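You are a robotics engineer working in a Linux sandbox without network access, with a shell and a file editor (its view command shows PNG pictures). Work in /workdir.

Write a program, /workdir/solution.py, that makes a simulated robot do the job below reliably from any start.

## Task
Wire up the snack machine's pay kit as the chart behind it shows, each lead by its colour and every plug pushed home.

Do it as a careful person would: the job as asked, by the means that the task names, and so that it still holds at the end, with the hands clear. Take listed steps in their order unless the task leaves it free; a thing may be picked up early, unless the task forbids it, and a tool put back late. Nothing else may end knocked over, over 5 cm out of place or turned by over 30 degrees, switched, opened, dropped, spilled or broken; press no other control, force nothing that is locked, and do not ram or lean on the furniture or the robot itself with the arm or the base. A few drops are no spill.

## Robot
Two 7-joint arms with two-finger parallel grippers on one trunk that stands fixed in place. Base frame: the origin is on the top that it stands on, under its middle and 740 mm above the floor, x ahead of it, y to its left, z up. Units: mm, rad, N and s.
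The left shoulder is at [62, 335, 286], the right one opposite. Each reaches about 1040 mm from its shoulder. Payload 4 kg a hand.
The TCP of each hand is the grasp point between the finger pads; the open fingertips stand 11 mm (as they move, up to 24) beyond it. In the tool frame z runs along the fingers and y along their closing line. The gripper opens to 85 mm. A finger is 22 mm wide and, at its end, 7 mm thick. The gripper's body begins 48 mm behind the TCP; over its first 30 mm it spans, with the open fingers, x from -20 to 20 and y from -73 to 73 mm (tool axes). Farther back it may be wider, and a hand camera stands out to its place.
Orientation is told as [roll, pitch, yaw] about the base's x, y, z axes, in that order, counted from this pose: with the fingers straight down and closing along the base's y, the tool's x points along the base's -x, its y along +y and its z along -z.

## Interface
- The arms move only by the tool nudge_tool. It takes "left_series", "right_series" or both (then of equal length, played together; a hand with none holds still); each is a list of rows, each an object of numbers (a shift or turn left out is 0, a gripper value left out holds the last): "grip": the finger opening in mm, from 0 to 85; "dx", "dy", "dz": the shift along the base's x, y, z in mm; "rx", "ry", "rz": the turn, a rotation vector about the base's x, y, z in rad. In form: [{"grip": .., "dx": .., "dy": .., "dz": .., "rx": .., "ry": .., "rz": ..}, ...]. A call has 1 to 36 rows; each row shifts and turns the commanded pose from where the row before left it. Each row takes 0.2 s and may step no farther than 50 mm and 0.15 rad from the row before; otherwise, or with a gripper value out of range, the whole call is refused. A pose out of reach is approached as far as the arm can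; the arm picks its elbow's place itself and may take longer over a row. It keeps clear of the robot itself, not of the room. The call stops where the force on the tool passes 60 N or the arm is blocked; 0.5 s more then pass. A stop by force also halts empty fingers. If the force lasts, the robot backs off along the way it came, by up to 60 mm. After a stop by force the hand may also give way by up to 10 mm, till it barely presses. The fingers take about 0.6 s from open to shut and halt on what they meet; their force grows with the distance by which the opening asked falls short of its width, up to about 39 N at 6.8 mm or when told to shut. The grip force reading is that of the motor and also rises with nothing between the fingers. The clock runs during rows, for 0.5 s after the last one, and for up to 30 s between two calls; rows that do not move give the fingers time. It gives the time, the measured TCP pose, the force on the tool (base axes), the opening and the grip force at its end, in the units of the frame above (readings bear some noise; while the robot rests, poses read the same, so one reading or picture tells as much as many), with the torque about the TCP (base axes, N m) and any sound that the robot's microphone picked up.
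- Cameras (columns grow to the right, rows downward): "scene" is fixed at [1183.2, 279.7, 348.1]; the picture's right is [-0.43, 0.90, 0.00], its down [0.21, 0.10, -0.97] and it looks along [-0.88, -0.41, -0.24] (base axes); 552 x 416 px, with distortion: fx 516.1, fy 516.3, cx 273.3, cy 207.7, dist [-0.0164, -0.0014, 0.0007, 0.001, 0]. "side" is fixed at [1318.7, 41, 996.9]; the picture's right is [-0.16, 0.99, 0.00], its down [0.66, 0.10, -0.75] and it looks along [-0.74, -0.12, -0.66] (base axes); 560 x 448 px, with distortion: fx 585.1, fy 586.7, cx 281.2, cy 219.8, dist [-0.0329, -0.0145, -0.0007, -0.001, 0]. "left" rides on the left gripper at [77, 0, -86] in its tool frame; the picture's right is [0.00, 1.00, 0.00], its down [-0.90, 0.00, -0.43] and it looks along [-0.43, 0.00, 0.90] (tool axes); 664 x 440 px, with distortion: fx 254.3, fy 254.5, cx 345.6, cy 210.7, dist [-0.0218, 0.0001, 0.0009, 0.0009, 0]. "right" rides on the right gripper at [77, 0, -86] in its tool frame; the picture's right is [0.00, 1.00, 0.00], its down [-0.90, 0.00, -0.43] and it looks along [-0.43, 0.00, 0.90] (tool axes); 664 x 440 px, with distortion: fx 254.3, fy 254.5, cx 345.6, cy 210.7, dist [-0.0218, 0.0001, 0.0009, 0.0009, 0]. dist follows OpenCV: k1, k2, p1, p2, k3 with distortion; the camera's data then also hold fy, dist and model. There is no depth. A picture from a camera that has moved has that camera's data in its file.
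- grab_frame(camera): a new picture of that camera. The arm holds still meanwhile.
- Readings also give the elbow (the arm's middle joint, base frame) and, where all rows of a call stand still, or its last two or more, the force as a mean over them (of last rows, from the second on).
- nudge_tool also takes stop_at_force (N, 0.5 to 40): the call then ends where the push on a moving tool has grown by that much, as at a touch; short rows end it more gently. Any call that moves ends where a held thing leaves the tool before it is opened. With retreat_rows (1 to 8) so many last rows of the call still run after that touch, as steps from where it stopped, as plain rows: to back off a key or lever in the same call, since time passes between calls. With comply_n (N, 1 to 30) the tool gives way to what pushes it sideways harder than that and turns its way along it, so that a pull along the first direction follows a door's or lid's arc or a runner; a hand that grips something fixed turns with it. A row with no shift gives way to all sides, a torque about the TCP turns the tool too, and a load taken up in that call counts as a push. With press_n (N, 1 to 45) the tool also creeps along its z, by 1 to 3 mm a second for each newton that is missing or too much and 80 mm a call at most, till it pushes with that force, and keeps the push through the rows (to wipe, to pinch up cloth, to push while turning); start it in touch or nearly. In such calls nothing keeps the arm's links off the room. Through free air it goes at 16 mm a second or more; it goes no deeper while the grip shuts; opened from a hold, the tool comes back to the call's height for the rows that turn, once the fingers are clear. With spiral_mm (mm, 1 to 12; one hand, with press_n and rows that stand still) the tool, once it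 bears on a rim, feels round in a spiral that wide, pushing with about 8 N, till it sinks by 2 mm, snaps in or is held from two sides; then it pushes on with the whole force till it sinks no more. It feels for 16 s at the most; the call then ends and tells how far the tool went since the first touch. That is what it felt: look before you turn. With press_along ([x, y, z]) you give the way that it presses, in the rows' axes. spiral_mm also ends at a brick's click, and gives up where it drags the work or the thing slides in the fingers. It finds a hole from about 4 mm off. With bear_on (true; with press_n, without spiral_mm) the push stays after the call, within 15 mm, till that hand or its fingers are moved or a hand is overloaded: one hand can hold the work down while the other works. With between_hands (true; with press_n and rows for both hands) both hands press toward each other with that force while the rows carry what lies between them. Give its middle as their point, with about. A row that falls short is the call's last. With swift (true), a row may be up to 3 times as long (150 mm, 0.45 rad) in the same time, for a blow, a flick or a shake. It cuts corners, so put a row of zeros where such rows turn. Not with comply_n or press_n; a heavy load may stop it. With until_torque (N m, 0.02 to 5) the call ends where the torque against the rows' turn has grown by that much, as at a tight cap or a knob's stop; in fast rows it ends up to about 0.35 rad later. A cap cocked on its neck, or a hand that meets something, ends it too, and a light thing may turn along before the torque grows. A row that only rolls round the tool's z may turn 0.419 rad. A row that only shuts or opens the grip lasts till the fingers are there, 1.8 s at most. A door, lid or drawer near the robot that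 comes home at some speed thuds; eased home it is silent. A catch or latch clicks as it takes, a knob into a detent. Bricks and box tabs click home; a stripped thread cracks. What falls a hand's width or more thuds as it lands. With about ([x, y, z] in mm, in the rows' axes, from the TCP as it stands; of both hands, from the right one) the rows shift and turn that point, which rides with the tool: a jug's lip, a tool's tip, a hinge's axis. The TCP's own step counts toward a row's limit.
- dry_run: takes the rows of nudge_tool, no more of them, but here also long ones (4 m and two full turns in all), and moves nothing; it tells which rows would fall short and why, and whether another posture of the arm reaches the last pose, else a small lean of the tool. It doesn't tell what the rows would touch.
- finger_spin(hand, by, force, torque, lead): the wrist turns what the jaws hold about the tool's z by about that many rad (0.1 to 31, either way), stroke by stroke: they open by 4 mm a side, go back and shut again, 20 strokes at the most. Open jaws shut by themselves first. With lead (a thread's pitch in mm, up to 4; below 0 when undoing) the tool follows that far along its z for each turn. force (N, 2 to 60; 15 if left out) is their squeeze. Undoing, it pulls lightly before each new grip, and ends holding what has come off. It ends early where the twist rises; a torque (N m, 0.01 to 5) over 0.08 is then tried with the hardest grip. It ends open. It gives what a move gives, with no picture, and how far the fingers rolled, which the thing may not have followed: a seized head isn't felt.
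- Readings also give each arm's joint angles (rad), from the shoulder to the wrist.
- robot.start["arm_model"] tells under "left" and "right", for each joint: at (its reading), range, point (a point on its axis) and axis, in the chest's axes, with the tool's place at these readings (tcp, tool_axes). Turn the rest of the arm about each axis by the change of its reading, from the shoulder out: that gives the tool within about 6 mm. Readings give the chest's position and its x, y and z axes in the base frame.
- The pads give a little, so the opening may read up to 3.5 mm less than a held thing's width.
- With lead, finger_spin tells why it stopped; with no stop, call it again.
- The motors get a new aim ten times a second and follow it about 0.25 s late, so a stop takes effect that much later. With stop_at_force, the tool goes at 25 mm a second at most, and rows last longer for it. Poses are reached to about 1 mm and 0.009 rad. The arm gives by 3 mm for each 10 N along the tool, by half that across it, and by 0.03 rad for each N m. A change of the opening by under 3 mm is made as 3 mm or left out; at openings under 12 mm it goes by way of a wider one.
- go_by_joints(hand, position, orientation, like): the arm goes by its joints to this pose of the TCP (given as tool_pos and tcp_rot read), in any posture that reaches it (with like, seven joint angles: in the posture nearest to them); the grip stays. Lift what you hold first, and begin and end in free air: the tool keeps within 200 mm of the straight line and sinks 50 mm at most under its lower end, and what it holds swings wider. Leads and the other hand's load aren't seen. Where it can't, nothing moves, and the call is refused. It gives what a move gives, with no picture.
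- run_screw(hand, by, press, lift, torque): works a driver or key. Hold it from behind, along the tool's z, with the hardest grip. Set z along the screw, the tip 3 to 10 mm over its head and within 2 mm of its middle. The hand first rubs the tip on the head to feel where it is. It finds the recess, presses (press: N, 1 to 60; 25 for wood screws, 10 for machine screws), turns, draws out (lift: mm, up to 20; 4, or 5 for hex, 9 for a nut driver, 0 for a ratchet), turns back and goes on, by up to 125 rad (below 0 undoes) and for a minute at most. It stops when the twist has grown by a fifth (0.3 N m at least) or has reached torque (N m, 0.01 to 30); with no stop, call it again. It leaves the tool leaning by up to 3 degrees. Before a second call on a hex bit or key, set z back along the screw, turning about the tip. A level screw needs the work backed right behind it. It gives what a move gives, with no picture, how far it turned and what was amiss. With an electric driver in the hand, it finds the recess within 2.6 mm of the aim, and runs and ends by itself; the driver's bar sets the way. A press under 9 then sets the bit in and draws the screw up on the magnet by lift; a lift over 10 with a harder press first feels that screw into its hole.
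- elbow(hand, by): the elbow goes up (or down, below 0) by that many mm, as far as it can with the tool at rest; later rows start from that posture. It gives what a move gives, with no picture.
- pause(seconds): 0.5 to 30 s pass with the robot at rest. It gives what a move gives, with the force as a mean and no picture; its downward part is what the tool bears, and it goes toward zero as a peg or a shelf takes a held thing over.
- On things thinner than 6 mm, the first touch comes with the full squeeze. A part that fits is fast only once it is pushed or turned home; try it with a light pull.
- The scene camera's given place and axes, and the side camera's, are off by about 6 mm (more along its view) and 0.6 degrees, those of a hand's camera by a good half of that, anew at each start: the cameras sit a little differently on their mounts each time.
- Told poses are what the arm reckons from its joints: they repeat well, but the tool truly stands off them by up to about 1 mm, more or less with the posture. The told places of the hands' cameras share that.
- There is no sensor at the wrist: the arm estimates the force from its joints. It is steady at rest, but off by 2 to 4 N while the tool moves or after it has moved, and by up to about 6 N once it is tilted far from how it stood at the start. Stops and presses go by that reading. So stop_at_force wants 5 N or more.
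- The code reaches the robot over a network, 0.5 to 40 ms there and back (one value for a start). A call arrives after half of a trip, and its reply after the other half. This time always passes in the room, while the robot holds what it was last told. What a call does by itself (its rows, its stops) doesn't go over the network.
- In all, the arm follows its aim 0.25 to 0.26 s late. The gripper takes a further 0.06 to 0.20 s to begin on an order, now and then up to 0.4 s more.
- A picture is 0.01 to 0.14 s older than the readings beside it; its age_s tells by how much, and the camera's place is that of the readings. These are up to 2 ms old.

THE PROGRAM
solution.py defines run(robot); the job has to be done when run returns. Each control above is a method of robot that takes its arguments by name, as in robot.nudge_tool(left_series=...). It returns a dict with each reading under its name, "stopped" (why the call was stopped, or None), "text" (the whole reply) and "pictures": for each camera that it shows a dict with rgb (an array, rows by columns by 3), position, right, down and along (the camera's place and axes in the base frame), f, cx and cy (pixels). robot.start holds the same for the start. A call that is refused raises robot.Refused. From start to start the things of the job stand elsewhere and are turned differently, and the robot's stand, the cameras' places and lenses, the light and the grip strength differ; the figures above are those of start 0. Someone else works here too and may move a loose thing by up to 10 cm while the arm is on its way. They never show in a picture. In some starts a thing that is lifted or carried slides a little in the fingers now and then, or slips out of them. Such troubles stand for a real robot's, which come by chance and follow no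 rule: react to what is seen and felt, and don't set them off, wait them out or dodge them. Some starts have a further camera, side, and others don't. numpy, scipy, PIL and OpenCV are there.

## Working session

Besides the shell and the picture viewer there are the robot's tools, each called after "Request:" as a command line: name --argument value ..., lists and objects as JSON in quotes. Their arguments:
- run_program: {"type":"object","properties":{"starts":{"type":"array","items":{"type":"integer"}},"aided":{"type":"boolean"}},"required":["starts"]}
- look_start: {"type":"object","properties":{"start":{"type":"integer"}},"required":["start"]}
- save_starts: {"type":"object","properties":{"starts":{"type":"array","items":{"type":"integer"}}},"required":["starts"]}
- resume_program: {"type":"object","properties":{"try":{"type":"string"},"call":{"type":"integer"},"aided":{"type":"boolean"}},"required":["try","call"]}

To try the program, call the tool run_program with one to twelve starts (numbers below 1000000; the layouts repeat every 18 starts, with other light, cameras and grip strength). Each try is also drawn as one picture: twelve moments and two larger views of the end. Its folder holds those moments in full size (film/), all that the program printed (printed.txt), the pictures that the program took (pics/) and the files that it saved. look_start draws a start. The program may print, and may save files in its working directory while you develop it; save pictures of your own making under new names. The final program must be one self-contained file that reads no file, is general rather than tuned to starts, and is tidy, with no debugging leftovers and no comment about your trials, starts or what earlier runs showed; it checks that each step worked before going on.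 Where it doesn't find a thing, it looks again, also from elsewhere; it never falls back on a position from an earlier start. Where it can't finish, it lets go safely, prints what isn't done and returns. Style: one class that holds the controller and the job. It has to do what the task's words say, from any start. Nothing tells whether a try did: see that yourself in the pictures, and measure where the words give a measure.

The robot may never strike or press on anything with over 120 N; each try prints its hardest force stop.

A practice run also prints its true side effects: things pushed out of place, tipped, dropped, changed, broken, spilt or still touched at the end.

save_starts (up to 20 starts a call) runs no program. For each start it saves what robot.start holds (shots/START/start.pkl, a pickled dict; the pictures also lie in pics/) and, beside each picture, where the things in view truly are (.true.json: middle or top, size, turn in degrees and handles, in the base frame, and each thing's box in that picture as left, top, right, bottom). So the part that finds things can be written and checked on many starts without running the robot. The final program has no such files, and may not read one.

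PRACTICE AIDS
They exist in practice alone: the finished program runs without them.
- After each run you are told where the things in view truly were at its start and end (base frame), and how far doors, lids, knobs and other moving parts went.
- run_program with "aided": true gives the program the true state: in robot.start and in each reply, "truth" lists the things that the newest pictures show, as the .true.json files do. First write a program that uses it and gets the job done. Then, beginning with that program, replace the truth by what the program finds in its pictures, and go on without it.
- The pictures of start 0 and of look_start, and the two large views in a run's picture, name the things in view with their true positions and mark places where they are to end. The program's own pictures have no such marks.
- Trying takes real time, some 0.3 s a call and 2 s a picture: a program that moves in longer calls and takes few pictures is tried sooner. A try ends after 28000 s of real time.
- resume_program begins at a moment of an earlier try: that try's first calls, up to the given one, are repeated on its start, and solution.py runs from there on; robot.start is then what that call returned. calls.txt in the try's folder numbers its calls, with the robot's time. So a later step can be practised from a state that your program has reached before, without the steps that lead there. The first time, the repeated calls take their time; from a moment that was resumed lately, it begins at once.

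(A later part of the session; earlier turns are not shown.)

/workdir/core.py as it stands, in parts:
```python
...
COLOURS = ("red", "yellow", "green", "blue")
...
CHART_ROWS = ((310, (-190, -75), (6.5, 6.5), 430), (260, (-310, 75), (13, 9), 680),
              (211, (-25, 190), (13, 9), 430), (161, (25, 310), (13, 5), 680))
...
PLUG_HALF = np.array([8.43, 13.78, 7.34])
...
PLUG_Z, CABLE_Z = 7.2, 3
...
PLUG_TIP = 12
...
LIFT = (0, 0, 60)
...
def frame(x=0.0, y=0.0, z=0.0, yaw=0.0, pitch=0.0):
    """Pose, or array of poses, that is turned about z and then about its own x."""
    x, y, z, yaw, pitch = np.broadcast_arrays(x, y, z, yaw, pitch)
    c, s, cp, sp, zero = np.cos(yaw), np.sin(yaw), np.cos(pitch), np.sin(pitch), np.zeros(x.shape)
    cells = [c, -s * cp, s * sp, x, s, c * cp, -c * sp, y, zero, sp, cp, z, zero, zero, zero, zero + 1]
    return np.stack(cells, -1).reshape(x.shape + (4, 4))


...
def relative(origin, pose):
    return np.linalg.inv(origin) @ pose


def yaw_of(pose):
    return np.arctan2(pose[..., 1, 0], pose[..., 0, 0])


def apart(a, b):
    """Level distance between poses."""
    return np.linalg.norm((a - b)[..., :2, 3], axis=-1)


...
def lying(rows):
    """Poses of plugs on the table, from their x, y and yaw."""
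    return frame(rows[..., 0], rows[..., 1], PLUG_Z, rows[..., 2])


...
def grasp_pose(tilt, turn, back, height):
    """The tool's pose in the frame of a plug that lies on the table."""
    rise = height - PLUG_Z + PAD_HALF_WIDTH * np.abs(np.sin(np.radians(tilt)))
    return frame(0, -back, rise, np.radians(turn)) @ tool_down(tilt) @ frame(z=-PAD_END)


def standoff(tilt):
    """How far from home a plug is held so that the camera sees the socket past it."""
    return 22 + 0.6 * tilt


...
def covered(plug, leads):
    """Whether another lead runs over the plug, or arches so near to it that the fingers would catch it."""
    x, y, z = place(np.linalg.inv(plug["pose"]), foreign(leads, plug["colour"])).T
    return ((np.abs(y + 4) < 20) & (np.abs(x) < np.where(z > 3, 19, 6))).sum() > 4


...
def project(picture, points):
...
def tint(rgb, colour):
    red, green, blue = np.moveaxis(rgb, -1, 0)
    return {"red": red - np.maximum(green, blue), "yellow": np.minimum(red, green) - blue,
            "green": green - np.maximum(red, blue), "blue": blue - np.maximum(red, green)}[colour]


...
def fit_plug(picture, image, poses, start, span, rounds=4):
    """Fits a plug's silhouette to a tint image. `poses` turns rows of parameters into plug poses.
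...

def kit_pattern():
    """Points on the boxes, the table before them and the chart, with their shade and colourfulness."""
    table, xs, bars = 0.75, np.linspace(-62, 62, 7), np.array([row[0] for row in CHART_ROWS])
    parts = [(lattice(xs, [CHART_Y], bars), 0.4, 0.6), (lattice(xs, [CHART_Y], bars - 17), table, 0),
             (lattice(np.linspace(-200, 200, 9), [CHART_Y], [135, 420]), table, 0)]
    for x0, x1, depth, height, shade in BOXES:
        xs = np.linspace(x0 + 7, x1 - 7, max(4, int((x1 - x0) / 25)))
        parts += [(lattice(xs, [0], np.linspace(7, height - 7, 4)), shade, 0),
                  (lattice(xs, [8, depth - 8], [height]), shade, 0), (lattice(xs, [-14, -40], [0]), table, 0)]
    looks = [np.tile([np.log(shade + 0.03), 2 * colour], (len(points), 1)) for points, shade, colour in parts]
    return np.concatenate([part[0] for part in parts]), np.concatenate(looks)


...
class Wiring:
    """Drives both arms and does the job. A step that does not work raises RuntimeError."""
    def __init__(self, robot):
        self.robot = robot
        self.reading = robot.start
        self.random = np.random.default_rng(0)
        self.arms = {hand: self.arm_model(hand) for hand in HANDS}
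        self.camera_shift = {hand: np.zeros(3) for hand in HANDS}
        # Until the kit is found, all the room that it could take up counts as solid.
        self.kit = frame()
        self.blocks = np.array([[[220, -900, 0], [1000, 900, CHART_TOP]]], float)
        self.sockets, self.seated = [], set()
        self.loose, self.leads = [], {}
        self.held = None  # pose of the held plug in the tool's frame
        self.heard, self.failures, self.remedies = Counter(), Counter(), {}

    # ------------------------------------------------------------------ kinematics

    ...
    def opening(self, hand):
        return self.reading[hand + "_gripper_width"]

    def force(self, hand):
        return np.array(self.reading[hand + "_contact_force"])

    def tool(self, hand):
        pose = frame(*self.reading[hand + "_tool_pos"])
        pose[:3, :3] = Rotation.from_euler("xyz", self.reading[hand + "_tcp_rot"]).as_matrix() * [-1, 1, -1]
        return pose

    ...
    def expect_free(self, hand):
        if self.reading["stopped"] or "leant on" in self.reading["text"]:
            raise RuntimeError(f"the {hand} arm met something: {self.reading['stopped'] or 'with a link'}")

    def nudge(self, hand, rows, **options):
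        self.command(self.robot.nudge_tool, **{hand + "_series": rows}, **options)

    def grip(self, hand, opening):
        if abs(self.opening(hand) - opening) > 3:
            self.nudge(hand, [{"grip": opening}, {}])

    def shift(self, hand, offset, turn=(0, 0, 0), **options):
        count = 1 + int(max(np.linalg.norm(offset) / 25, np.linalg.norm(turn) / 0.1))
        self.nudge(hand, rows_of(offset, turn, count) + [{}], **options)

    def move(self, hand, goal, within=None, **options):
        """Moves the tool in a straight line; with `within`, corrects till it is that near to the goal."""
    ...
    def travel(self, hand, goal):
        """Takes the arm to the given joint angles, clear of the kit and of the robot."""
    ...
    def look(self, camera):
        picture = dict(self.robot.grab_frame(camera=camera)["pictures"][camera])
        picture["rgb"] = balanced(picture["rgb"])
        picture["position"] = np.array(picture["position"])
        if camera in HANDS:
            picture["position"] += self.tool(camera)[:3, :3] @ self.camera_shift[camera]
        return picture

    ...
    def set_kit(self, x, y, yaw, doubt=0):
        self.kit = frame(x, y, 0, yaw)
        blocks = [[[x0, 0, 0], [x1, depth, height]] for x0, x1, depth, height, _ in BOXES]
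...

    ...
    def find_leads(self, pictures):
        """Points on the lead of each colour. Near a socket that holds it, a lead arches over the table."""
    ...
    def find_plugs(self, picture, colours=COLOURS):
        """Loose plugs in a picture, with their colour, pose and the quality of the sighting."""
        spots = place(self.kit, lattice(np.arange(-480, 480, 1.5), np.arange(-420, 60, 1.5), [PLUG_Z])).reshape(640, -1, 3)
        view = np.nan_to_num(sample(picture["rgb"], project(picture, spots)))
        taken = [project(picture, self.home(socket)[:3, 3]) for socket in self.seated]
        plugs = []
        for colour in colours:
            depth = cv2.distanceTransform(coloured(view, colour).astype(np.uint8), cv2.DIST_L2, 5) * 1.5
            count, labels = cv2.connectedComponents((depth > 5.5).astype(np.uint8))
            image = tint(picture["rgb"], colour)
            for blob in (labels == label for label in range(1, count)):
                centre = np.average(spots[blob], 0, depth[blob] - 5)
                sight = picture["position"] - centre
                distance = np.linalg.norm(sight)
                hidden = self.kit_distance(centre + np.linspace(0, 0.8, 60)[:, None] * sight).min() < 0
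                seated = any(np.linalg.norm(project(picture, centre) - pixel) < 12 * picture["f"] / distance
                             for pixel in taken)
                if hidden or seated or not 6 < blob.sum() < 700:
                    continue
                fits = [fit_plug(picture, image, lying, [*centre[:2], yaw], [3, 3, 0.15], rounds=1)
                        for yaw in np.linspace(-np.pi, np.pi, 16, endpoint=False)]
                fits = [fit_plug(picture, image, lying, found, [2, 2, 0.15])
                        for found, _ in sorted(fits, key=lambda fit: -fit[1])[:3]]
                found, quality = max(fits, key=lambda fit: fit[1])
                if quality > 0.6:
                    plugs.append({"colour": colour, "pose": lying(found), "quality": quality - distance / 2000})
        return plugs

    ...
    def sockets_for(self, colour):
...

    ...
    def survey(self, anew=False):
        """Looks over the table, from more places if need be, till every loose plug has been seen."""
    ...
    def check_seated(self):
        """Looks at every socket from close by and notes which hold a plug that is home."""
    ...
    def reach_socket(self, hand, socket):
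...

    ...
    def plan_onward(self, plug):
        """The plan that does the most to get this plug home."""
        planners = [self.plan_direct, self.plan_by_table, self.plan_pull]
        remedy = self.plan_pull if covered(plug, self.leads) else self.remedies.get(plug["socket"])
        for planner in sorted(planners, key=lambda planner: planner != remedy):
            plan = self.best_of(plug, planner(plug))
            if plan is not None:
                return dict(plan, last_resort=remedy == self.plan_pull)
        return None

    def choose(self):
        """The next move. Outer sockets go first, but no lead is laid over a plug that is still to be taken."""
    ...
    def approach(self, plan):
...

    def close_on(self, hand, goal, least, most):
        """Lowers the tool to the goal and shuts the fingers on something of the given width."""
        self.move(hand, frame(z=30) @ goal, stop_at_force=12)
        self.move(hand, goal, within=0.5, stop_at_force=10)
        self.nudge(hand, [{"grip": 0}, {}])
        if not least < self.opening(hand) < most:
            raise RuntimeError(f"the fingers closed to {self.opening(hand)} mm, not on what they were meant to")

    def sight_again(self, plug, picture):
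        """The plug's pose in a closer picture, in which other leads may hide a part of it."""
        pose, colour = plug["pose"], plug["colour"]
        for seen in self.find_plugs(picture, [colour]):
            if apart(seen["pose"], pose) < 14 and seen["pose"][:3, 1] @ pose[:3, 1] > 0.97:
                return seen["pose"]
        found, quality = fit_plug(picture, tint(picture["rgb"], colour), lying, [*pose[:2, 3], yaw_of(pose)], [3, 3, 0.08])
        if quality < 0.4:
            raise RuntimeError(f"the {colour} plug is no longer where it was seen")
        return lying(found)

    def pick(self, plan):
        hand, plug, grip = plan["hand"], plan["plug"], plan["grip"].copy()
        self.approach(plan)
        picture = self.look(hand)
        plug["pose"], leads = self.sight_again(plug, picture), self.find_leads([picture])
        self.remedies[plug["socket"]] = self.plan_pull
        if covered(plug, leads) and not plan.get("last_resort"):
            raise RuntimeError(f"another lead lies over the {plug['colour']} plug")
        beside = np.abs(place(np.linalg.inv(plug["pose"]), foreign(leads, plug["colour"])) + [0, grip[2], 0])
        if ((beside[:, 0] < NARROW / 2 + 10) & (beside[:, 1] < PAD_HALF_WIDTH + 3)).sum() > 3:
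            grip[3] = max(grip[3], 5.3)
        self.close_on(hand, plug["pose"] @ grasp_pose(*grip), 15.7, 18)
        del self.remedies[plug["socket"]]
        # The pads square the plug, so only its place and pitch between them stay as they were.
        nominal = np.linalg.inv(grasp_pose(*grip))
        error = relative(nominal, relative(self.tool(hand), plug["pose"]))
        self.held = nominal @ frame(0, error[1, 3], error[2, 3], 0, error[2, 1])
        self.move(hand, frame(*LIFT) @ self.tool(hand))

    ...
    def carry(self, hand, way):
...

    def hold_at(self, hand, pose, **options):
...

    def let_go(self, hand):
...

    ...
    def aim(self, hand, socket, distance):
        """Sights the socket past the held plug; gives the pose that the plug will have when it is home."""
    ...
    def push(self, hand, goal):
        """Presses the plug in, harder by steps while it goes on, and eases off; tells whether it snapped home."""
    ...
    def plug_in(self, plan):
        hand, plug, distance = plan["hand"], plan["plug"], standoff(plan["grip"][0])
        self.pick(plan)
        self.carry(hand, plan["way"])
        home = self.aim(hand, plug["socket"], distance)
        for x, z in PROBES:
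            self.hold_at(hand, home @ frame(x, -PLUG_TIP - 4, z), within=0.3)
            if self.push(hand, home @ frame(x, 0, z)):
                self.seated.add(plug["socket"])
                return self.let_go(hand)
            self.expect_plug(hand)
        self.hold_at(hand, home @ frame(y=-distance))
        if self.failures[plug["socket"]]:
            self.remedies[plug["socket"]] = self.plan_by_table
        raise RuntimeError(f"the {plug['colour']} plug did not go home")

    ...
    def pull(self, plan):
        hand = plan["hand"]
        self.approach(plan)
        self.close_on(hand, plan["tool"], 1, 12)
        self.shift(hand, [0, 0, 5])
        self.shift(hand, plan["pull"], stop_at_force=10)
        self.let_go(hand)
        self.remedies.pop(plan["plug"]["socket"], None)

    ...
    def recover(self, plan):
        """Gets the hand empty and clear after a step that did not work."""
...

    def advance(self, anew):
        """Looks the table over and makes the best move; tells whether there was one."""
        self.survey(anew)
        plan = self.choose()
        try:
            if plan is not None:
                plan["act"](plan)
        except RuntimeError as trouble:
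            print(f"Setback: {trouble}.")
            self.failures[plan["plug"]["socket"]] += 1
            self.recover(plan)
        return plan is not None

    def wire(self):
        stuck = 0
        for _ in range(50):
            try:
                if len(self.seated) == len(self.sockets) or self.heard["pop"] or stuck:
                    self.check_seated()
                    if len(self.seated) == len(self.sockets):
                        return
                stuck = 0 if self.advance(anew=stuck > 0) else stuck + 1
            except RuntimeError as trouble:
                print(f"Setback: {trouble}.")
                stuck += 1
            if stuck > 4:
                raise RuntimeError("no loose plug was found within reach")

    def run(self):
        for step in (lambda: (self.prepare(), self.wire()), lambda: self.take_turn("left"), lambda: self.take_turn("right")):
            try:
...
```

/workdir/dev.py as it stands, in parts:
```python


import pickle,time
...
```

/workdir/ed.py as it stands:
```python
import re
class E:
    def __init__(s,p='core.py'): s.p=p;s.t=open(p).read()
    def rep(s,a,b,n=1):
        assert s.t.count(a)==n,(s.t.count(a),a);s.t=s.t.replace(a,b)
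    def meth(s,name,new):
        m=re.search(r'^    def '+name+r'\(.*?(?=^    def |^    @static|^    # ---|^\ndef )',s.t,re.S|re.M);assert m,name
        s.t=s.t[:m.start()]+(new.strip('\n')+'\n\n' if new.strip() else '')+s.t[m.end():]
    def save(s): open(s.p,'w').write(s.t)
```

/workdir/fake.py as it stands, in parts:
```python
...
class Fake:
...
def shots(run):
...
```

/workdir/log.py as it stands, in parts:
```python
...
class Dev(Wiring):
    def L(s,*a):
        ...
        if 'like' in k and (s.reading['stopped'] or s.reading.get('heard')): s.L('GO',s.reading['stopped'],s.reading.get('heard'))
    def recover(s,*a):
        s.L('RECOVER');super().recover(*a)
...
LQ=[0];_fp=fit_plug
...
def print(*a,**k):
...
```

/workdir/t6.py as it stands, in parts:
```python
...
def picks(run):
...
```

```bash
cd /workdir && cat > exp.py <<'EOF'
def rest(rows): return frame(rows[...,0],rows[...,1],PLUG_Z+12*np.abs(rows[...,3]),rows[...,2],rows[...,3])
def run(robot):
    w=revive(robot);plan=w.choose();h=plan['hand'];plug=plan['plug'];grip=np.array([16,0,4,3.8])
    w.approach(plan);p=w.look(h);im=tint(p['rgb'],'green')
    g,q=fit_plug(p,im,rest,[*plug['pose'][:2,3],yaw_of(plug['pose']),-.15],[4,4,.1,.15]);print('pitch',g,q)
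    pose=lying(g[:3]);goal=frame(z=3)@pose@grasp_pose(*grip)
    w.move(h,frame(z=30)@goal);w.move(h,goal,within=.5)
    def rep(tag):
        P=w.look(h);T=w.tool(h)
        f,q=fit_plug(P,tint(P['rgb'],'green'),lambda r:pose@frame(r[:,0],r[:,1],12*np.abs(r[:,2]),0,r[:,2]),[0,0,-.1],[1.5,4,.2])
        print(tag,'tool',relative(goal,T)[:3,3].round(1),'dz',round((T-goal)[2,3],1),'F',w.force(h),'w',w.opening(h),w.reading[h+'_finger_force'],'fit',f,round(q,2))
    rep('open')
    w.nudge(h,[{'grip':15.4},{}]);rep('light')
    for n in(8,15,22,30):
        w.nudge(h,[{}]*8,press_n=n,press_along=[0,0,-1]);rep(n)
    w.nudge(h,[{'grip':0},{}]);rep('shut')
    w.nudge(h,[{}]*8,press_n=3,press_along=[0,0,-1]);rep('eased')
    nominal=np.linalg.inv(grasp_pose(*grip));error=relative(nominal,relative(w.tool(h),pose));print(error[:3,3],error[2,1])
    w.held=nominal@frame(0,error[1,3],error[2,3],0,error[2,1])
    w.move(h,frame(*LIFT)@w.tool(h))
    put,ent=w.reach_socket(h,plug['socket']);w.travel(h,ent[6])
    home=w.aim(h,plug['socket'],standoff(16));print('inhand',LQ)
    w.hold_at(h,home@frame(0,-PLUG_TIP-4,0),within=.3);print(w.push(h,home));print(open('log.txt').read()[-700:])
EOF
python3 resume.py 022_start14 814
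```

```text
  File "/workdir/resume.py", line 13
    src+=f"\nSTATE={pickle.dumps(st)!r}\ndef revive(robot):\n    global W\n    W=Dev.__new__(Dev);W.__dict__.update(pickle.loads(STATE));W.robot=Rec(robot);W.robot.n={n};W.reading=robot.start;W.remedies={};return W\n"
                                                                                                                                                                                                            ^
SyntaxError: f-string: valid expression required before '}'
```

Request:
resume_program --try "022_start14" --call 814

```text
start 14: the program crashed; ended at 1367 s after 4 calls; force stops 0; side effects: none; picture: runs/023_start14/film.png
truly, at the start (base frame, mm): red lead middle [387.0, -112.0, 3.0]; red plug middle [257.0, -107.0, 8.0], turned 56.0 degrees; red plug middle [336.0, 8.0, 8.0], turned 56.0 degrees; yellow lead middle [405.0, -275.0, -2.0]; yellow plug middle [199.0, -265.0, 8.0], turned 45.0 degrees; yellow plug middle [399.0, -68.0, 8.0], turned 45.0 degrees; green lead middle [648.0, -19.0, 4.0]; green plug middle [562.0, 84.0, 8.0], turned 71.0 degrees; green plug middle [520.0, -50.0, 8.0], turned 71.0 degrees; blue lead middle [625.0, 3.0, 3.0]; blue plug middle [627.0, 205.0, 8.0], turned 42.0 degrees; blue plug middle [418.0, 18.0, 8.0], turned 42.0 degrees
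truly, at the end (base frame, mm): red lead middle [305.0, -144.0, 19.0]; red plug middle [186.0, -108.0, 40.0], turned 45.0 degrees; red plug middle [268.0, -27.0, 40.0], turned 45.0 degrees; yellow lead middle [331.0, -152.0, 16.0]; yellow plug middle [100.0, -192.0, 40.0], turned 45.0 degrees; yellow plug middle [372.0, 80.0, 40.0], turned 44.0 degrees; green lead middle [462.0, -41.0, 14.0]; green plug middle [475.0, 55.0, 10.0], turned 55.0 degrees; green plug middle [302.0, 10.0, 40.0], turned 46.0 degrees; blue lead middle [537.0, 35.0, 14.0]; blue plug middle [540.0, 245.0, 40.0], turned 45.0 degrees; blue plug middle [338.0, 43.0, 40.0], turned 45.0 degrees
  return _methods._mean(a, axis=axis, dtype=dtype,
  ret = ret.dtype.type(ret / rcount)
Traceback (most recent call last):
  File "solution.py", line 1282, in run
    W=Dev(Rec(robot));W.run()
                      ~~~~~^^
  File "solution.py", line 1198, in run
    step()
    ~~~~^^
  File "solution.py", line 1196, in <lambda>
    for step in (lambda: (self.prepare(), self.wire()), lambda: self.take_turn("left"), lambda: self.take_turn("right")):
                          ~~~~~~~~~~~~^^
  File "solution.py", line 1162, in prepare
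    self.read_chart(self.find_kit())
                    ~~~~~~~~~~~~~^^
  File "solution.py", line 624, in find_kit
    self.set_kit(*fit_kit(pictures)[0], doubt=70)
                  ~~~~~~~^^^^^^^^^^
  File "solution.py", line 296, in fit_kit
    scores = np.concatenate(list(map(scorer(5), np.array_split(rows, 12))))
ValueError: zero-dimensional arrays cannot be concatenated
```

```bash
cd /workdir && sed -i 's/W.remedies={};/W.remedies=dict();/' resume.py && python3 resume.py 022_start14 814
```

```text
state of call 814
```

Request:
resume_program --try "022_start14" --call 814

```text
start 14: the program ran to its end; ended at 1400 s after 36 calls; force stops 0; side effects: pk green lead a is still touched; picture: runs/024_start14/film.png
truly, at the start (base frame, mm): red lead middle [387.0, -112.0, 3.0]; red plug middle [257.0, -107.0, 8.0], turned 56.0 degrees; red plug middle [336.0, 8.0, 8.0], turned 56.0 degrees; yellow lead middle [405.0, -275.0, -2.0]; yellow plug middle [199.0, -265.0, 8.0], turned 45.0 degrees; yellow plug middle [399.0, -68.0, 8.0], turned 45.0 degrees; green lead middle [648.0, -19.0, 4.0]; green plug middle [562.0, 84.0, 8.0], turned 71.0 degrees; green plug middle [520.0, -50.0, 8.0], turned 71.0 degrees; blue lead middle [625.0, 3.0, 3.0]; blue plug middle [627.0, 205.0, 8.0], turned 42.0 degrees; blue plug middle [418.0, 18.0, 8.0], turned 42.0 degrees
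truly, at the end (base frame, mm): red lead middle [305.0, -144.0, 19.0]; red plug middle [186.0, -108.0, 40.0], turned 45.0 degrees; red plug middle [268.0, -27.0, 40.0], turned 45.0 degrees; yellow lead middle [331.0, -152.0, 15.0]; yellow plug middle [100.0, -192.0, 40.0], turned 45.0 degrees; yellow plug middle [372.0, 80.0, 40.0], turned 44.0 degrees; green lead middle [453.0, 15.0, 19.0]; green plug middle [454.0, 162.0, 40.0], turned 46.0 degrees; green plug middle [302.0, 10.0, 40.0], turned 46.0 degrees; blue lead middle [541.0, 69.0, 14.0]; blue plug middle [540.0, 245.0, 40.0], turned 45.0 degrees; blue plug middle [338.0, 43.0, 40.0], turned 45.0 degrees; leaflet middle [337.0, 109.0, -227.0], turned 45.0 degrees
pitch [476.64  53.95   1.03  -0.34] 0.8827546
open tool [-0.1  0.2  0.7] dz -0.6 F [-0.2 -1.1 -0.6] w 30.4 0.0 fit [-1.51  1.43 -0.17] 0.78
light tool [-0.   0.2  0.7] dz -0.6 F [ 0.3 -0.9 -1.1] w 17.2 17.9 fit [-0.41  2.41 -0.15] 0.78
8 tool [ 0.9 -0.7  1.2] dz -1.4 F [-1.9 -3.1  7.8] w 17.2 18.1 fit [ 0.56  0.74 -0.14] 0.8
15 tool [ 3.5 -1.2  5.1] dz -5.9 F [-2.1 -4.6 14.3] w 17.2 17.7 fit [ 0.86 -0.66 -0.01] 0.74
22 tool [ 3.6 -2.1  5.2] dz -6.0 F [-3.6 -4.7 22. ] w 16.9 17.8 fit [ 1.89 -1.14  0.01] 0.74
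30 tool [ 3.7 -2.5  5.5] dz -6.3 F [-6.1 -6.8 29.2] w 16.9 18.5 fit [ 2.28 -1.48  0.03] 0.72
shut tool [ 3.7 -2.3  5.5] dz -6.3 F [-6.7 -7.2 30.9] w 16.9 39.9 fit [ 2.31 -0.78 -0.02] 0.72
eased tool [ 3.3 -1.7  5.4] dz -6.1 F [ 1.  -1.   3.8] w 16.9 39.7 fit [ 1.44 -1.23  0.02] 0.73
[-1.89  1.81  3.2 ] 0.005212395737118576
inhand [np.float32(0.7339961), array([-0.11, -0.74, -0.01])]
True
 F [ 1.  -1.   3.8] w 16.9 39.7 fit [ 1.44 -1.23  0.02] 0.73
[837 t1381] PRINT [-1.89  1.81  3.2 ] 0.005212395737118576
[843 t1387]   inhand [-0.11 -0.74 -0.01] q0.73 w16.9
[843 t1387]   socket 190 [-0.7  -1.45] q0.98
[843 t1387]   aim (189.4,-14.8,39.6,-0)
[843 t1387] PRINT inhand [np.float32(0.7339961), array([-0.11, -0.74, -0.01])]
[847 t1392]   nudge {'press_n': 10} (189.5,-19.4,39.6,-0) [-2.57 -9.19 -0.9 ] None 
[848 t1395]   nudge {'press_n': 16} (189.4,-17.8,39.5,-0) [ -4.63 -15.76  -0.2 ] None 
[849 t1397]   nudge {'press_n': 22} (189.6,-13.6,39.4,-0) [ -6.07 -22.4    0.7 ] snap 
[850 t1400]   nudge {'press_n': 3} (189.8,-13.8,39.7,0) [-1.07 -3.18 -2.1 ] None 
[850 t1400] PRINT True
```

```bash
cd /workdir && cat > e8.py <<'EOF'
from ed import E
e=E()
e.rep('''    """Poses of plugs on the table, from their x, y and yaw."""
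    return frame(rows[..., 0], rows[..., 1], PLUG_Z, rows[..., 2])
''','''    """Poses of plugs on the table, from their x, y, yaw and, if there is a fourth figure, pitch."""
    pitch = rows[..., 3:].sum(-1)
    return frame(rows[..., 0], rows[..., 1], PLUG_Z + PLUG_HALF[1] * np.abs(pitch), rows[..., 2], pitch)
''')
e.rep('''def kit_pattern():''','''def sighting(picture, image, start, span):
    """A plug on the table near the given x, y and yaw. A bent lead may hold its tail up."""
    flat, quality = fit_plug(picture, image, lying, start, span)
    if quality < 0.8:
        tipped, better = fit_plug(picture, image, lying, [*flat, -0.2], [4, 4, 0.08, 0.15])
        if better > max(quality + 0.1, 0.75) and tipped[3] < -0.1:
            return {"pose": lying(tipped[:3]), "quality": better, "tipped": True}
    return {"pose": lying(flat), "quality": quality, "tipped": False}


def kit_pattern():''')
e.rep('''        taken = [project(picture, self.home(socket)[:3, 3]) for socket in self.seated]
        plugs = []
        for colour in colours:
''','''        plugs = []
        for colour in colours:
            taken = [project(picture, self.home(i)[:3, 3]) for i in self.seated.intersection(self.sockets_for(colour))]
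''')
e.rep("< 12 * picture","< 25 * picture")
e.rep('''                fits = [fit_plug(picture, image, lying, found, [2, 2, 0.15])
                        for found, _ in sorted(fits, key=lambda fit: -fit[1])[:3]]
                found, quality = max(fits, key=lambda fit: fit[1])
                if quality > 0.6:
                    plugs.append({"colour": colour, "pose": lying(found), "quality": quality - distance / 2000})
''','''                plug = max((sighting(picture, image, found, [2, 2, 0.15])
                            for found, _ in sorted(fits, key=lambda fit: -fit[1])[:3]), key=lambda plug: plug["quality"])
                if plug["quality"] > 0.6:
                    plugs.append(dict(plug, colour=colour, quality=plug["quality"] - distance / 2000))
''')
e.meth('sight_again','''
    def sight_again(self, plug, picture):
        """The plug as it shows in a closer picture, in which other leads may hide a part of it."""
        pose, colour = plug["pose"], plug["colour"]
        for seen in self.find_plugs(picture, [colour]):
            if apart(seen["pose"], pose) < 14 and seen["pose"][:3, 1] @ pose[:3, 1] > 0.97:
                return seen
        seen = sighting(picture, tint(picture["rgb"], colour), [*pose[:2, 3], yaw_of(pose)], [3, 3, 0.08])
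        if seen["quality"] < 0.4:
            raise RuntimeError(f"the {colour} plug is no longer where it was seen")
        return seen
''')
e.rep('''    def close_on(self, hand, goal, least, most):
        """Lowers the tool to the goal and shuts the fingers on something of the given width."""
        self.move(hand, frame(z=30) @ goal, stop_at_force=12)
        self.move(hand, goal, within=0.5, stop_at_force=10)
        self.nudge(hand, [{"grip": 0}, {}])
        if not least < self.opening(hand) < most:
            raise RuntimeError(f"the fingers closed to {self.opening(hand)} mm, not on what they were meant to")
''','''    def close_on(self, hand, goal, least, most, opening=0):
        """Lowers the tool to the goal and shuts the fingers on something of the given width."""
        self.move(hand, frame(z=30) @ goal, stop_at_force=12)
        self.move(hand, goal, within=0.5, stop_at_force=10)
        self.nudge(hand, [{"grip": opening}, {}])
        if not least < self.opening(hand) < most:
            raise RuntimeError(f"the fingers closed to {self.opening(hand)} mm, not on what they were meant to")

    def flatten(self, hand):
        """Presses a lightly held plug onto the table, so that it turns flat between the pads, and grips it firmly."""
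        self.nudge(hand, [{}] * 14, press_n=18, press_along=[0, 0, -1])
        self.nudge(hand, [{"grip": 0}, {}])
        self.nudge(hand, [{}] * 8, press_n=3, press_along=[0, 0, -1])
''')
e.rep('''        plug["pose"], leads = self.sight_again(plug, picture), self.find_leads([picture])
''','''        plug.update(self.sight_again(plug, picture))
        leads = self.find_leads([picture])
''')
e.rep('''        self.close_on(hand, plug["pose"] @ grasp_pose(*grip), 15.7, 18)
''','''        if plan["act"] == self.plug_in and (plug["tipped"] or plug["socket"] in self.askew):
            self.close_on(hand, plug["pose"] @ grasp_pose(*grip[:3], 7), 15.9, 18.3, opening=15.3)
            self.flatten(hand)
        else:
            self.close_on(hand, plug["pose"] @ grasp_pose(*grip), 15.7, 18)
''')
e.rep('''        self.heard, self.failures, self.remedies = Counter(), Counter(), {}
''','''        self.heard, self.failures, self.remedies = Counter(), Counter(), {}
        self.askew = set()  # sockets whose plug would not go in as it was held
''')
e.rep('''        self.carry(hand, plan["way"])
        home = self.aim(''','''        self.carry(hand, plan["way"])
        self.askew.add(plug["socket"])
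        home = self.aim(''')
e.rep('''                self.seated.add(plug["socket"])
                return''','''                self.seated.add(plug["socket"])
                self.askew.remove(plug["socket"])
                return''')
e.rep('''        self.shift(hand, plan["pull"], stop_at_force=10)
        self.let_go(hand)
''','''        self.shift(hand, plan["pull"], stop_at_force=6)
        self.expect_free(hand)
        self.let_go(hand)
''')
e.rep('''        remedy = self.plan_pull if covered(plug, self.leads) else self.remedies.get(plug["socket"])
''','''        stubborn = self.failures[plug["socket"]] % 5 == 4
        remedy = self.plan_pull if stubborn or covered(plug, self.leads) else self.remedies.get(plug["socket"])
''')
e.meth('advance','''
    def advance(self, anew):
        """Looks the table over and makes the best move."""
        self.survey(anew)
        plan = self.choose()
        if plan is None:
            raise RuntimeError("no loose plug is seen within reach")
        try:
            plan["act"](plan)
        except RuntimeError:
            self.failures[plan["plug"]["socket"]] += 1
            self.recover(plan)
            raise
''')
e.meth('wire','''
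    def wire(self):
        setbacks = 0
        for _ in range(50):
            try:
                if len(self.seated) == len(self.sockets) or self.heard["pop"] or setbacks % 3 == 2:
                    self.check_seated()
                    if len(self.seated) == len(self.sockets):
                        return
                self.advance(anew=setbacks > 0)
                setbacks = 0
            except RuntimeError as trouble:
                print(f"Setback: {trouble}.")
                setbacks += 1
                if setbacks > 9:
                    return
''')
e.save()
EOF
python3 e8.py && grep -n "stubborn" core.py
```

```text
978:        stubborn = self.failures[plug["socket"]] % 5 == 4
979:        remedy = self.plan_pull if stubborn or covered(plug, self.leads) else self.remedies.get(plug["socket"])
```

```bash
cd /workdir && cat > e9.py <<'EOF'
from ed import E
e=E()
e.rep('''        stubborn = self.failures[plug["socket"]] % 5 == 4
        remedy = self.plan_pull if stubborn or covered''','''        remedy = self.plan_pull if covered''')
e.rep('''            self.failures[plan["plug"]["socket"]] += 1
            self.recover(plan)
            raise
''','''            socket = plan["plug"]["socket"]
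            self.failures[socket] += 1
            if self.failures[socket] % 4 == 0:
                self.remedies[socket] = self.plan_pull
            self.recover(plan)
            raise
''')
e.rep('''        self.let_go(hand)
        self.remedies.pop(plan["plug"]["socket"], None)
''','''        self.let_go(hand)
''')
e.rep('''        hand = plan["hand"]
        self.approach(plan)
        self.close_on(hand, plan["tool"], 1, 12)
''','''        hand = plan["hand"]
        self.remedies.pop(plan["plug"]["socket"], None)
        self.approach(plan)
        self.close_on(hand, plan["tool"], 1, 12)
''')
e.save()
EOF
python3 e9.py && sed -i "s/+f\"q{p\['quality'\]:.2f}\"/+f\"q{p['quality']:.2f}\"+'T'*p['tipped']/" log.py && python3 - <<'EOF'
import re
t=open('/workdir/log.py').read()
t=t.replace("    def recover(s,*a):","    def flatten(s,h):\n        z=s.tool(h)[2,3];super().flatten(h);s.L('FLAT',f'{s.tool(h)[2,3]-z:.1f}')\n    def recover(s,*a):")
open('/workdir/log.py','w').write(t)
EOF
cat core.py dev.py log.py > solution.py && python3 - <<'EOF'
import sys;sys.path.insert(0,'/workdir')
from t6 import *
import time
S=shots('022_start14');K=next(picks('022_start14'))
T=open('runs/022_start14/log.txt').read()
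w=Wiring(Fake(14));w.set_kit(310.76,36.11,np.radians(45.14));w.sockets=[{"x":x,"hole":h,"colour":c,"length":L} for (_,xs,h,L),c in zip(CHART_ROWS,COLOURS) for x in xs]
for n,seated in((221,{0,1,2,5,7}),(44,set()),(969,{0,1,2,3,4,6,7})):
    p=next(p for p in S if p['n']>=n);w.reading=p['read'];p['position']=p['position']+w.tool('right')[:3,:3]@[-.84,3.34,-7.82];w.seated=seated;t=time.time()
    print([(q['colour'],relative(w.kit,q['pose'])[:2,3].round(),round(float(q['quality']),2),q['tipped']) for q in w.find_plugs(p)],time.time()-t)
EOF
```

```text
[('yellow', array([ -88., -115.]), 0.66, False), ('blue', array([ 67., -89.]), 0.62, False)] 0.22364258766174316
[('red', array([-138.,  -62.]), 0.69, False), ('red', array([  1., -37.]), 0.64, False), ('yellow', array([-291., -134.]), 0.77, False), ('yellow', array([ -10., -138.]), 0.65, False), ('blue', array([ 67., -89.]), 0.6, False)] 0.6670491695404053
[('green', array([218., -65.]), 0.51, False)] 0.1950230598449707
```

Request:
run_program --starts '[14,1,9,10,4,11,12,13,15,16,17]'

```text
start 14: the program ran to its end; ended at 680 s after 379 calls; force stops 0; side effects: none; picture: runs/025_start14/film.png
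truly, at the start (base frame, mm): red lead middle [387.0, -112.0, 3.0]; red plug middle [257.0, -107.0, 8.0], turned 56.0 degrees; red plug middle [336.0, 8.0, 8.0], turned 56.0 degrees; yellow lead middle [405.0, -275.0, -2.0]; yellow plug middle [199.0, -265.0, 8.0], turned 45.0 degrees; yellow plug middle [399.0, -68.0, 8.0], turned 45.0 degrees; green lead middle [648.0, -19.0, 4.0]; green plug middle [562.0, 84.0, 8.0], turned 71.0 degrees; green plug middle [520.0, -50.0, 8.0], turned 71.0 degrees; blue lead middle [625.0, 3.0, 3.0]; blue plug middle [627.0, 205.0, 8.0], turned 42.0 degrees; blue plug middle [418.0, 18.0, 8.0], turned 42.0 degrees
truly, at the end (base frame, mm): red lead middle [316.0, -134.0, 19.0]; red plug middle [187.0, -108.0, 40.0], turned 49.0 degrees; red plug middle [269.0, -27.0, 40.0], turned 48.0 degrees; yellow lead middle [330.0, -155.0, 14.0]; yellow plug middle [100.0, -192.0, 40.0], turned 45.0 degrees; yellow plug middle [373.0, 80.0, 40.0], turned 45.0 degrees; green lead middle [455.0, 17.0, 21.0]; green plug middle [454.0, 162.0, 40.0], turned 45.0 degrees; green plug middle [302.0, 10.0, 40.0], turned 45.0 degrees; blue lead middle [511.0, 36.0, 14.0]; blue plug middle [540.0, 245.0, 40.0], turned 45.0 degrees; blue plug middle [338.0, 44.0, 40.0], turned 45.0 degrees
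Setback: the right arm met something: stopped in row 4 (right hand): the force on the tool changed by as much as was asked; the commanded pose now lies on the row's line, as far along as the tool got.
Setback: the right arm met something: stopped in row 2 (right hand): the force on the tool changed by as much as was asked; the commanded pose now lies on the row's line, as far along as the tool got.
All eight plugs are home.

start 1: the program ran to its end; ended at 748 s after 402 calls; force stops 0; side effects: none; picture: runs/025_start1/film.png
truly, at the start (base frame, mm): red lead middle [297.0, -283.0, 3.0]; red plug middle [183.0, -219.0, 8.0], turned 28.0 degrees; red plug middle [307.0, -153.0, 8.0], turned 28.0 degrees; yellow lead middle [339.0, -294.0, 3.0]; yellow plug middle [135.0, -267.0, 8.0], turned 40.0 degrees; yellow plug middle [350.0, -88.0, 8.0], turned 40.0 degrees; green lead middle [596.0, -33.0, 4.0]; green plug middle [572.0, 98.0, 8.0], turned 40.0 degrees; green plug middle [470.0, 3.0, 8.0], turned 42.0 degrees; blue lead middle [620.0, 1.0, 3.0]; blue plug middle [582.0, 210.0, 8.0], turned 53.0 degrees; blue plug middle [423.0, -25.0, 8.0], turned 51.0 degrees
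truly, at the end (base frame, mm): red lead middle [303.0, -146.0, 19.0]; red plug middle [186.0, -109.0, 40.0], turned 45.0 degrees; red plug middle [267.0, -27.0, 40.0], turned 45.0 degrees; yellow lead middle [332.0, -151.0, 15.0]; yellow plug middle [100.0, -192.0, 40.0], turned 45.0 degrees; yellow plug middle [372.0, 80.0, 40.0], turned 45.0 degrees; green lead middle [454.0, 17.0, 19.0]; green plug middle [454.0, 162.0, 40.0], turned 45.0 degrees; green plug middle [302.0, 10.0, 40.0], turned 45.0 degrees; blue lead middle [494.0, 25.0, 15.0]; blue plug middle [540.0, 245.0, 40.0], turned 45.0 degrees; blue plug middle [338.0, 43.0, 40.0], turned 45.0 degrees
Setback: the left arm met something: stopped in row 4 (left hand): the held thing left the tool; the commanded pose is now the measured one.
All eight plugs are home.

start 9: the program ran to its end; ended at 1123 s after 570 calls; force stops 0; side effects: none; picture: runs/025_start9/film.png
truly, at the start (base frame, mm): red lead middle [364.0, -152.0, 3.0]; red plug middle [240.0, -194.0, 8.0], turned 76.0 degrees; red plug middle [273.0, -58.0, 8.0], turned 76.0 degrees; yellow lead middle [332.0, -218.0, 3.0]; yellow plug middle [127.0, -237.0, 8.0], turned 53.0 degrees; yellow plug middle [297.0, -15.0, 8.0], turned 53.0 degrees; green lead middle [527.0, -10.0, 4.0]; green plug middle [447.0, 87.0, 8.0], turned 71.0 degrees; green plug middle [392.0, -41.0, 8.0], turned 76.0 degrees; blue lead middle [628.0, -65.0, -4.0]; blue plug middle [666.0, 139.0, 8.0], turned 32.0 degrees; blue plug middle [436.0, -15.0, 8.0], turned 28.0 degrees
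truly, at the end (base frame, mm): red lead middle [304.0, -144.0, 19.0]; red plug middle [186.0, -108.0, 40.0], turned 45.0 degrees; red plug middle [268.0, -27.0, 40.0], turned 46.0 degrees; yellow lead middle [331.0, -156.0, 14.0]; yellow plug middle [100.0, -192.0, 40.0], turned 45.0 degrees; yellow plug middle [375.0, 78.0, 40.0], turned 45.0 degrees; green lead middle [443.0, 4.0, 21.0]; green plug middle [454.0, 158.0, 39.0], turned 40.0 degrees; green plug middle [302.0, 10.0, 40.0], turned 45.0 degrees; blue lead middle [486.0, 69.0, 17.0]; blue plug middle [540.0, 245.0, 40.0], turned 45.0 degrees; blue plug middle [395.0, 137.0, 17.0], turned -15.0 degrees
Setback: the right arm met something: stopped in row 3 (right hand): the force on the tool changed by as much as was asked; the commanded pose now lies on the row's line, as far along as the tool got.
Setback: the right arm met something: stopped in row 3 (right hand): the force on the tool changed by as much as was asked; the commanded pose now lies on the row's line, as far along as the tool got.
Setback: no loose plug is seen within reach.
Setback: no loose plug is seen within reach.
Setback: no loose plug is seen within reach.
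Setback: no loose plug is seen within reach.
Setback: no loose plug is seen within reach.
Setback: no loose plug is seen within reach.
Setback: no loose plug is seen within reach.
Setback: no loose plug is seen within reach.
Setback: no loose plug is seen within reach.
Setback: no loose plug is seen within reach.
Not done: no plug is home in CARD.

start 10: the program ran to its end; ended at 810 s after 451 calls; force stops 0; side effects: none; picture: runs/025_start10/film.png
truly, at the start (base frame, mm): red lead middle [250.0, -191.0, 3.0]; red plug middle [130.0, -138.0, 8.0], turned 34.0 degrees; red plug middle [247.0, -60.0, 8.0], turned 34.0 degrees; yellow lead middle [392.0, -249.0, 3.0]; yellow plug middle [189.0, -284.0, 8.0], turned 57.0 degrees; yellow plug middle [341.0, -49.0, 8.0], turned 57.0 degrees; green lead middle [584.0, -93.0, 3.0]; green plug middle [518.0, 21.0, 8.0], turned 62.0 degrees; green plug middle [453.0, -103.0, 8.0], turned 62.0 degrees; blue lead middle [576.0, -32.0, 3.0]; blue plug middle [640.0, 163.0, 8.0], turned 22.0 degrees; blue plug middle [381.0, 57.0, 8.0], turned 22.0 degrees
truly, at the end (base frame, mm): red lead middle [302.0, -146.0, 19.0]; red plug middle [186.0, -108.0, 40.0], turned 46.0 degrees; red plug middle [268.0, -27.0, 40.0], turned 45.0 degrees; yellow lead middle [331.0, -154.0, 15.0]; yellow plug middle [100.0, -192.0, 40.0], turned 45.0 degrees; yellow plug middle [373.0, 80.0, 40.0], turned 46.0 degrees; green lead middle [454.0, 15.0, 20.0]; green plug middle [454.0, 162.0, 40.0], turned 45.0 degrees; green plug middle [302.0, 10.0, 40.0], turned 46.0 degrees; blue lead middle [498.0, 29.0, 14.0]; blue plug middle [540.0, 245.0, 40.0], turned 45.0 degrees; blue plug middle [338.0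, 43.0, 40.0], turned 43.0 degrees
Setback: the yellow plug did not go home.
All eight plugs are home.

start 4: the program ran to its end; ended at 572 s after 334 calls; force stops 0; side effects: none; picture: runs/025_start4/film.png
truly, at the start (base frame, mm): red lead middle [287.0, -226.0, 3.0]; red plug middle [164.0, -182.0, 8.0], turned 38.0 degrees; red plug middle [275.0, -96.0, 8.0], turned 38.0 degrees; yellow lead middle [438.0, -279.0, -8.0]; yellow plug middle [234.0, -300.0, 8.0], turned 53.0 degrees; yellow plug middle [404.0, -77.0, 8.0], turned 53.0 degrees; green lead middle [569.0, -31.0, 3.0]; green plug middle [569.0, 101.0, 8.0], turned 32.0 degrees; green plug middle [451.0, 26.0, 8.0], turned 32.0 degrees; blue lead middle [592.0, -32.0, 3.0]; blue plug middle [616.0, 172.0, 8.0], turned 36.0 degrees; blue plug middle [390.0, 6.0, 8.0], turned 36.0 degrees
truly, at the end (base frame, mm): red lead middle [303.0, -146.0, 19.0]; red plug middle [186.0, -108.0, 40.0], turned 45.0 degrees; red plug middle [268.0, -27.0, 40.0], turned 45.0 degrees; yellow lead middle [331.0, -152.0, 14.0]; yellow plug middle [100.0, -192.0, 40.0], turned 45.0 degrees; yellow plug middle [372.0, 80.0, 41.0], turned 45.0 degrees; green lead middle [451.0, 12.0, 24.0]; green plug middle [454.0, 162.0, 40.0], turned 45.0 degrees; green plug middle [301.0, 9.0, 40.0], turned 45.0 degrees; blue lead middle [547.0, 43.0, 13.0]; blue plug middle [540.0, 245.0, 40.0], turned 45.0 degrees; blue plug middle [338.0, 43.0, 40.0], turned 45.0 degrees
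All eight plugs are home.

start 11: the program ran to its end; ended at 687 s after 382 calls; force stops 0; side effects: none; picture: runs/025_start11/film.png
truly, at the start (base frame, mm): red lead middle [315.0, -220.0, 3.0]; red plug middle [185.0, -210.0, 8.0], turned 53.0 degrees; red plug middle [269.0, -98.0, 8.0], turned 53.0 degrees; yellow lead middle [304.0, -276.0, 3.0]; yellow plug middle [104.0, -224.0, 8.0], turned 33.0 degrees; yellow plug middle [340.0, -72.0, 8.0], turned 33.0 degrees; green lead middle [468.0, 2.0, 3.0]; green plug middle [412.0, 120.0, 8.0], turned 56.0 degrees; green plug middle [334.0, 3.0, 8.0], turned 56.0 degrees; blue lead middle [646.0, -61.0, -6.0]; blue plug middle [617.0, 140.0, 8.0], turned 51.0 degrees; blue plug middle [442.0, -78.0, 8.0], turned 51.0 degrees
truly, at the end (base frame, mm): red lead middle [303.0, -146.0, 19.0]; red plug middle [186.0, -109.0, 40.0], turned 44.0 degrees; red plug middle [267.0, -27.0, 40.0], turned 45.0 degrees; yellow lead middle [329.0, -154.0, 14.0]; yellow plug middle [100.0, -192.0, 40.0], turned 45.0 degrees; yellow plug middle [372.0, 80.0, 40.0], turned 45.0 degrees; green lead middle [452.0, 15.0, 19.0]; green plug middle [454.0, 162.0, 40.0], turned 45.0 degrees; green plug middle [302.0, 10.0, 40.0], turned 45.0 degrees; blue lead middle [549.0, 46.0, 14.0]; blue plug middle [540.0, 245.0, 40.0], turned 45.0 degrees; blue plug middle [339.0, 43.0, 41.0], turned 45.0 degrees
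All eight plugs are home.

start 12: the program ran to its end; ended at 533 s after 306 calls; force stops 0; side effects: none; picture: runs/025_start12/film.png
truly, at the start (base frame, mm): red lead middle [283.0, -233.0, 3.0]; red plug middle [162.0, -182.0, 8.0], turned 35.0 degrees; red plug middle [277.0, -102.0, 8.0], turned 35.0 degrees; yellow lead middle [398.0, -290.0, -3.0]; yellow plug middle [192.0, -298.0, 8.0], turned 49.0 degrees; yellow plug middle [375.0, -86.0, 8.0], turned 49.0 degrees; green lead middle [594.0, 81.0, 3.0]; green plug middle [526.0, 194.0, 8.0], turned 63.0 degrees; green plug middle [462.0, 69.0, 8.0], turned 63.0 degrees; blue lead middle [647.0, 44.0, 3.0]; blue plug middle [572.0, 234.0, 8.0], turned 65.0 degrees; blue plug middle [452.0, -19.0, 8.0], turned 65.0 degrees
truly, at the end (base frame, mm): red lead middle [303.0, -145.0, 19.0]; red plug middle [186.0, -108.0, 40.0], turned 45.0 degrees; red plug middle [268.0, -27.0, 40.0], turned 46.0 degrees; yellow lead middle [330.0, -154.0, 14.0]; yellow plug middle [100.0, -192.0, 40.0], turned 45.0 degrees; yellow plug middle [373.0, 80.0, 40.0], turned 45.0 degrees; green lead middle [452.0, 13.0, 24.0]; green plug middle [454.0, 162.0, 40.0], turned 45.0 degrees; green plug middle [302.0, 10.0, 40.0], turned 46.0 degrees; blue lead middle [551.0, 47.0, 13.0]; blue plug middle [540.0, 245.0, 40.0], turned 45.0 degrees; blue plug middle [339.0, 44.0, 40.0], turned 45.0 degrees
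All eight plugs are home.

start 13: the program ran to its end; ended at 681 s after 359 calls; force stops 0; side effects: none; picture: runs/025_start13/film.png
truly, at the start (base frame, mm): red lead middle [371.0, -269.0, 5.0]; red plug middle [260.0, -196.0, 8.0], turned 25.0 degrees; red plug middle [389.0, -141.0, 8.0], turned 26.0 degrees; yellow lead middle [363.0, -219.0, 3.0]; yellow plug middle [163.0, -252.0, 8.0], turned 56.0 degrees; yellow plug middle [317.0, -18.0, 8.0], turned 56.0 degrees; green lead middle [530.0, 14.0, 3.0]; green plug middle [516.0, 146.0, 8.0], turned 38.0 degrees; green plug middle [406.0, 59.0, 8.0], turned 38.0 degrees; blue lead middle [614.0, -28.0, 3.0]; blue plug middle [579.0, 174.0, 8.0], turned 53.0 degrees; blue plug middle [410.0, -50.0, 8.0], turned 53.0 degrees
truly, at the end (base frame, mm): red lead middle [314.0, -93.0, 29.0]; red plug middle [187.0, -108.0, 40.0], turned 47.0 degrees; red plug middle [268.0, -27.0, 40.0], turned 45.0 degrees; yellow lead middle [330.0, -154.0, 15.0]; yellow plug middle [100.0, -192.0, 40.0], turned 45.0 degrees; yellow plug middle [373.0, 80.0, 41.0], turned 45.0 degrees; green lead middle [451.0, 14.0, 21.0]; green plug middle [454.0, 162.0, 40.0], turned 45.0 degrees; green plug middle [302.0, 10.0, 40.0], turned 45.0 degrees; blue lead middle [545.0, 43.0, 13.0]; blue plug middle [540.0, 245.0, 40.0], turned 45.0 degrees; blue plug middle [338.0, 43.0, 40.0], turned 45.0 degrees
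All eight plugs are home.

start 15: the program ran to its end; ended at 948 s after 507 calls; force stops 0; side effects: none; picture: runs/025_start15/film.png
truly, at the start (base frame, mm): red lead middle [535.0, -136.0, 5.0]; red plug middle [420.0, -72.0, 8.0], turned 29.0 degrees; red plug middle [543.0, -6.0, 8.0], turned 28.0 degrees; yellow lead middle [471.0, -107.0, 3.0]; yellow plug middle [278.0, -30.0, 8.0], turned 26.0 degrees; yellow plug middle [532.0, 88.0, 8.0], turned 26.0 degrees; green lead middle [696.0, 79.0, 3.0]; green plug middle [736.0, 200.0, 8.0], turned 10.0 degrees; green plug middle [599.0, 175.0, 8.0], turned 10.0 degrees; blue lead middle [804.0, 110.0, -2.0]; blue plug middle [735.0, 302.0, 8.0], turned 63.0 degrees; blue plug middle [607.0, 53.0, 8.0], turned 63.0 degrees
truly, at the end (base frame, mm): red lead middle [456.0, 10.0, 19.0]; red plug middle [328.0, 33.0, 40.0], turned 46.0 degrees; red plug middle [410.0, 115.0, 40.0], turned 48.0 degrees; yellow lead middle [474.0, -7.0, 13.0]; yellow plug middle [242.0, -50.0, 40.0], turned 45.0 degrees; yellow plug middle [514.0, 222.0, 40.0], turned 45.0 degrees; green lead middle [596.0, 159.0, 21.0]; green plug middle [595.0, 303.0, 40.0], turned 45.0 degrees; green plug middle [444.0, 151.0, 41.0], turned 46.0 degrees; blue lead middle [694.0, 191.0, 14.0]; blue plug middle [681.0, 386.0, 40.0], turned 45.0 degrees; blue plug middle [480.0, 185.0, 40.0], turned 45.0 degrees
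Setback: another lead lies over the blue plug.
All eight plugs are home.

start 16: the program ran to its end; ended at 715 s after 409 calls; force stops 0; side effects: none; picture: runs/025_start16/film.png
truly, at the start (base frame, mm): red lead middle [555.0, -81.0, 4.0]; red plug middle [460.0, 10.0, 8.0], turned 14.0 degrees; red plug middle [597.0, 43.0, 8.0], turned 14.0 degrees; yellow lead middle [534.0, -161.0, -4.0]; yellow plug middle [328.0, -155.0, 8.0], turned 46.0 degrees; yellow plug middle [524.0, 44.0, 8.0], turned 45.0 degrees; green lead middle [703.0, 120.0, 3.0]; green plug middle [704.0, 252.0, 8.0], turned 32.0 degrees; green plug middle [585.0, 179.0, 8.0], turned 32.0 degrees; blue lead middle [776.0, 127.0, 3.0]; blue plug middle [772.0, 332.0, 8.0], turned 44.0 degrees; blue plug middle [571.0, 137.0, 8.0], turned 44.0 degrees
truly, at the end (base frame, mm): red lead middle [445.0, -3.0, 19.0]; red plug middle [328.0, 33.0, 40.0], turned 45.0 degrees; red plug middle [409.0, 114.0, 40.0], turned 46.0 degrees; yellow lead middle [473.0, -12.0, 15.0]; yellow plug middle [242.0, -50.0, 40.0], turned 46.0 degrees; yellow plug middle [514.0, 222.0, 40.0], turned 46.0 degrees; green lead middle [592.0, 154.0, 22.0]; green plug middle [595.0, 303.0, 40.0], turned 45.0 degrees; green plug middle [443.0, 151.0, 40.0], turned 45.0 degrees; blue lead middle [689.0, 185.0, 13.0]; blue plug middle [681.0, 386.0, 40.0], turned 45.0 degrees; blue plug middle [480.0, 185.0, 40.0], turned 45.0 degrees
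All eight plugs are home.

start 17: the program ran to its end; ended at 678 s after 385 calls; force stops 0; side effects: none; picture: runs/025_start17/film.png
truly, at the start (base frame, mm): red lead middle [560.0, -122.0, 5.0]; red plug middle [430.0, -110.0, 8.0], turned 56.0 degrees; red plug middle [513.0, -1.0, 8.0], turned 52.0 degrees; yellow lead middle [473.0, -146.0, 3.0]; yellow plug middle [282.0, -52.0, 8.0], turned 25.0 degrees; yellow plug middle [544.0, 46.0, 8.0], turned 21.0 degrees; green lead middle [692.0, 155.0, 3.0]; green plug middle [681.0, 286.0, 8.0], turned 37.0 degrees; green plug middle [569.0, 203.0, 8.0], turned 37.0 degrees; blue lead middle [723.0, 147.0, 3.0]; blue plug middle [711.0, 352.0, 8.0], turned 47.0 degrees; blue plug middle [518.0, 149.0, 8.0], turned 47.0 degrees
truly, at the end (base frame, mm): red lead middle [446.0, -3.0, 19.0]; red plug middle [328.0, 33.0, 40.0], turned 45.0 degrees; red plug middle [409.0, 114.0, 40.0], turned 45.0 degrees; yellow lead middle [472.0, -11.0, 14.0]; yellow plug middle [242.0, -50.0, 40.0], turned 45.0 degrees; yellow plug middle [514.0, 222.0, 40.0], turned 45.0 degrees; green lead middle [593.0, 153.0, 26.0]; green plug middle [595.0, 303.0, 40.0], turned 45.0 degrees; green plug middle [443.0, 151.0, 41.0], turned 45.0 degrees; blue lead middle [686.0, 182.0, 13.0]; blue plug middle [681.0, 386.0, 40.0], turned 45.0 degrees; blue plug middle [480.0, 185.0, 40.0], turned 45.0 degrees
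All eight plugs are home.
```

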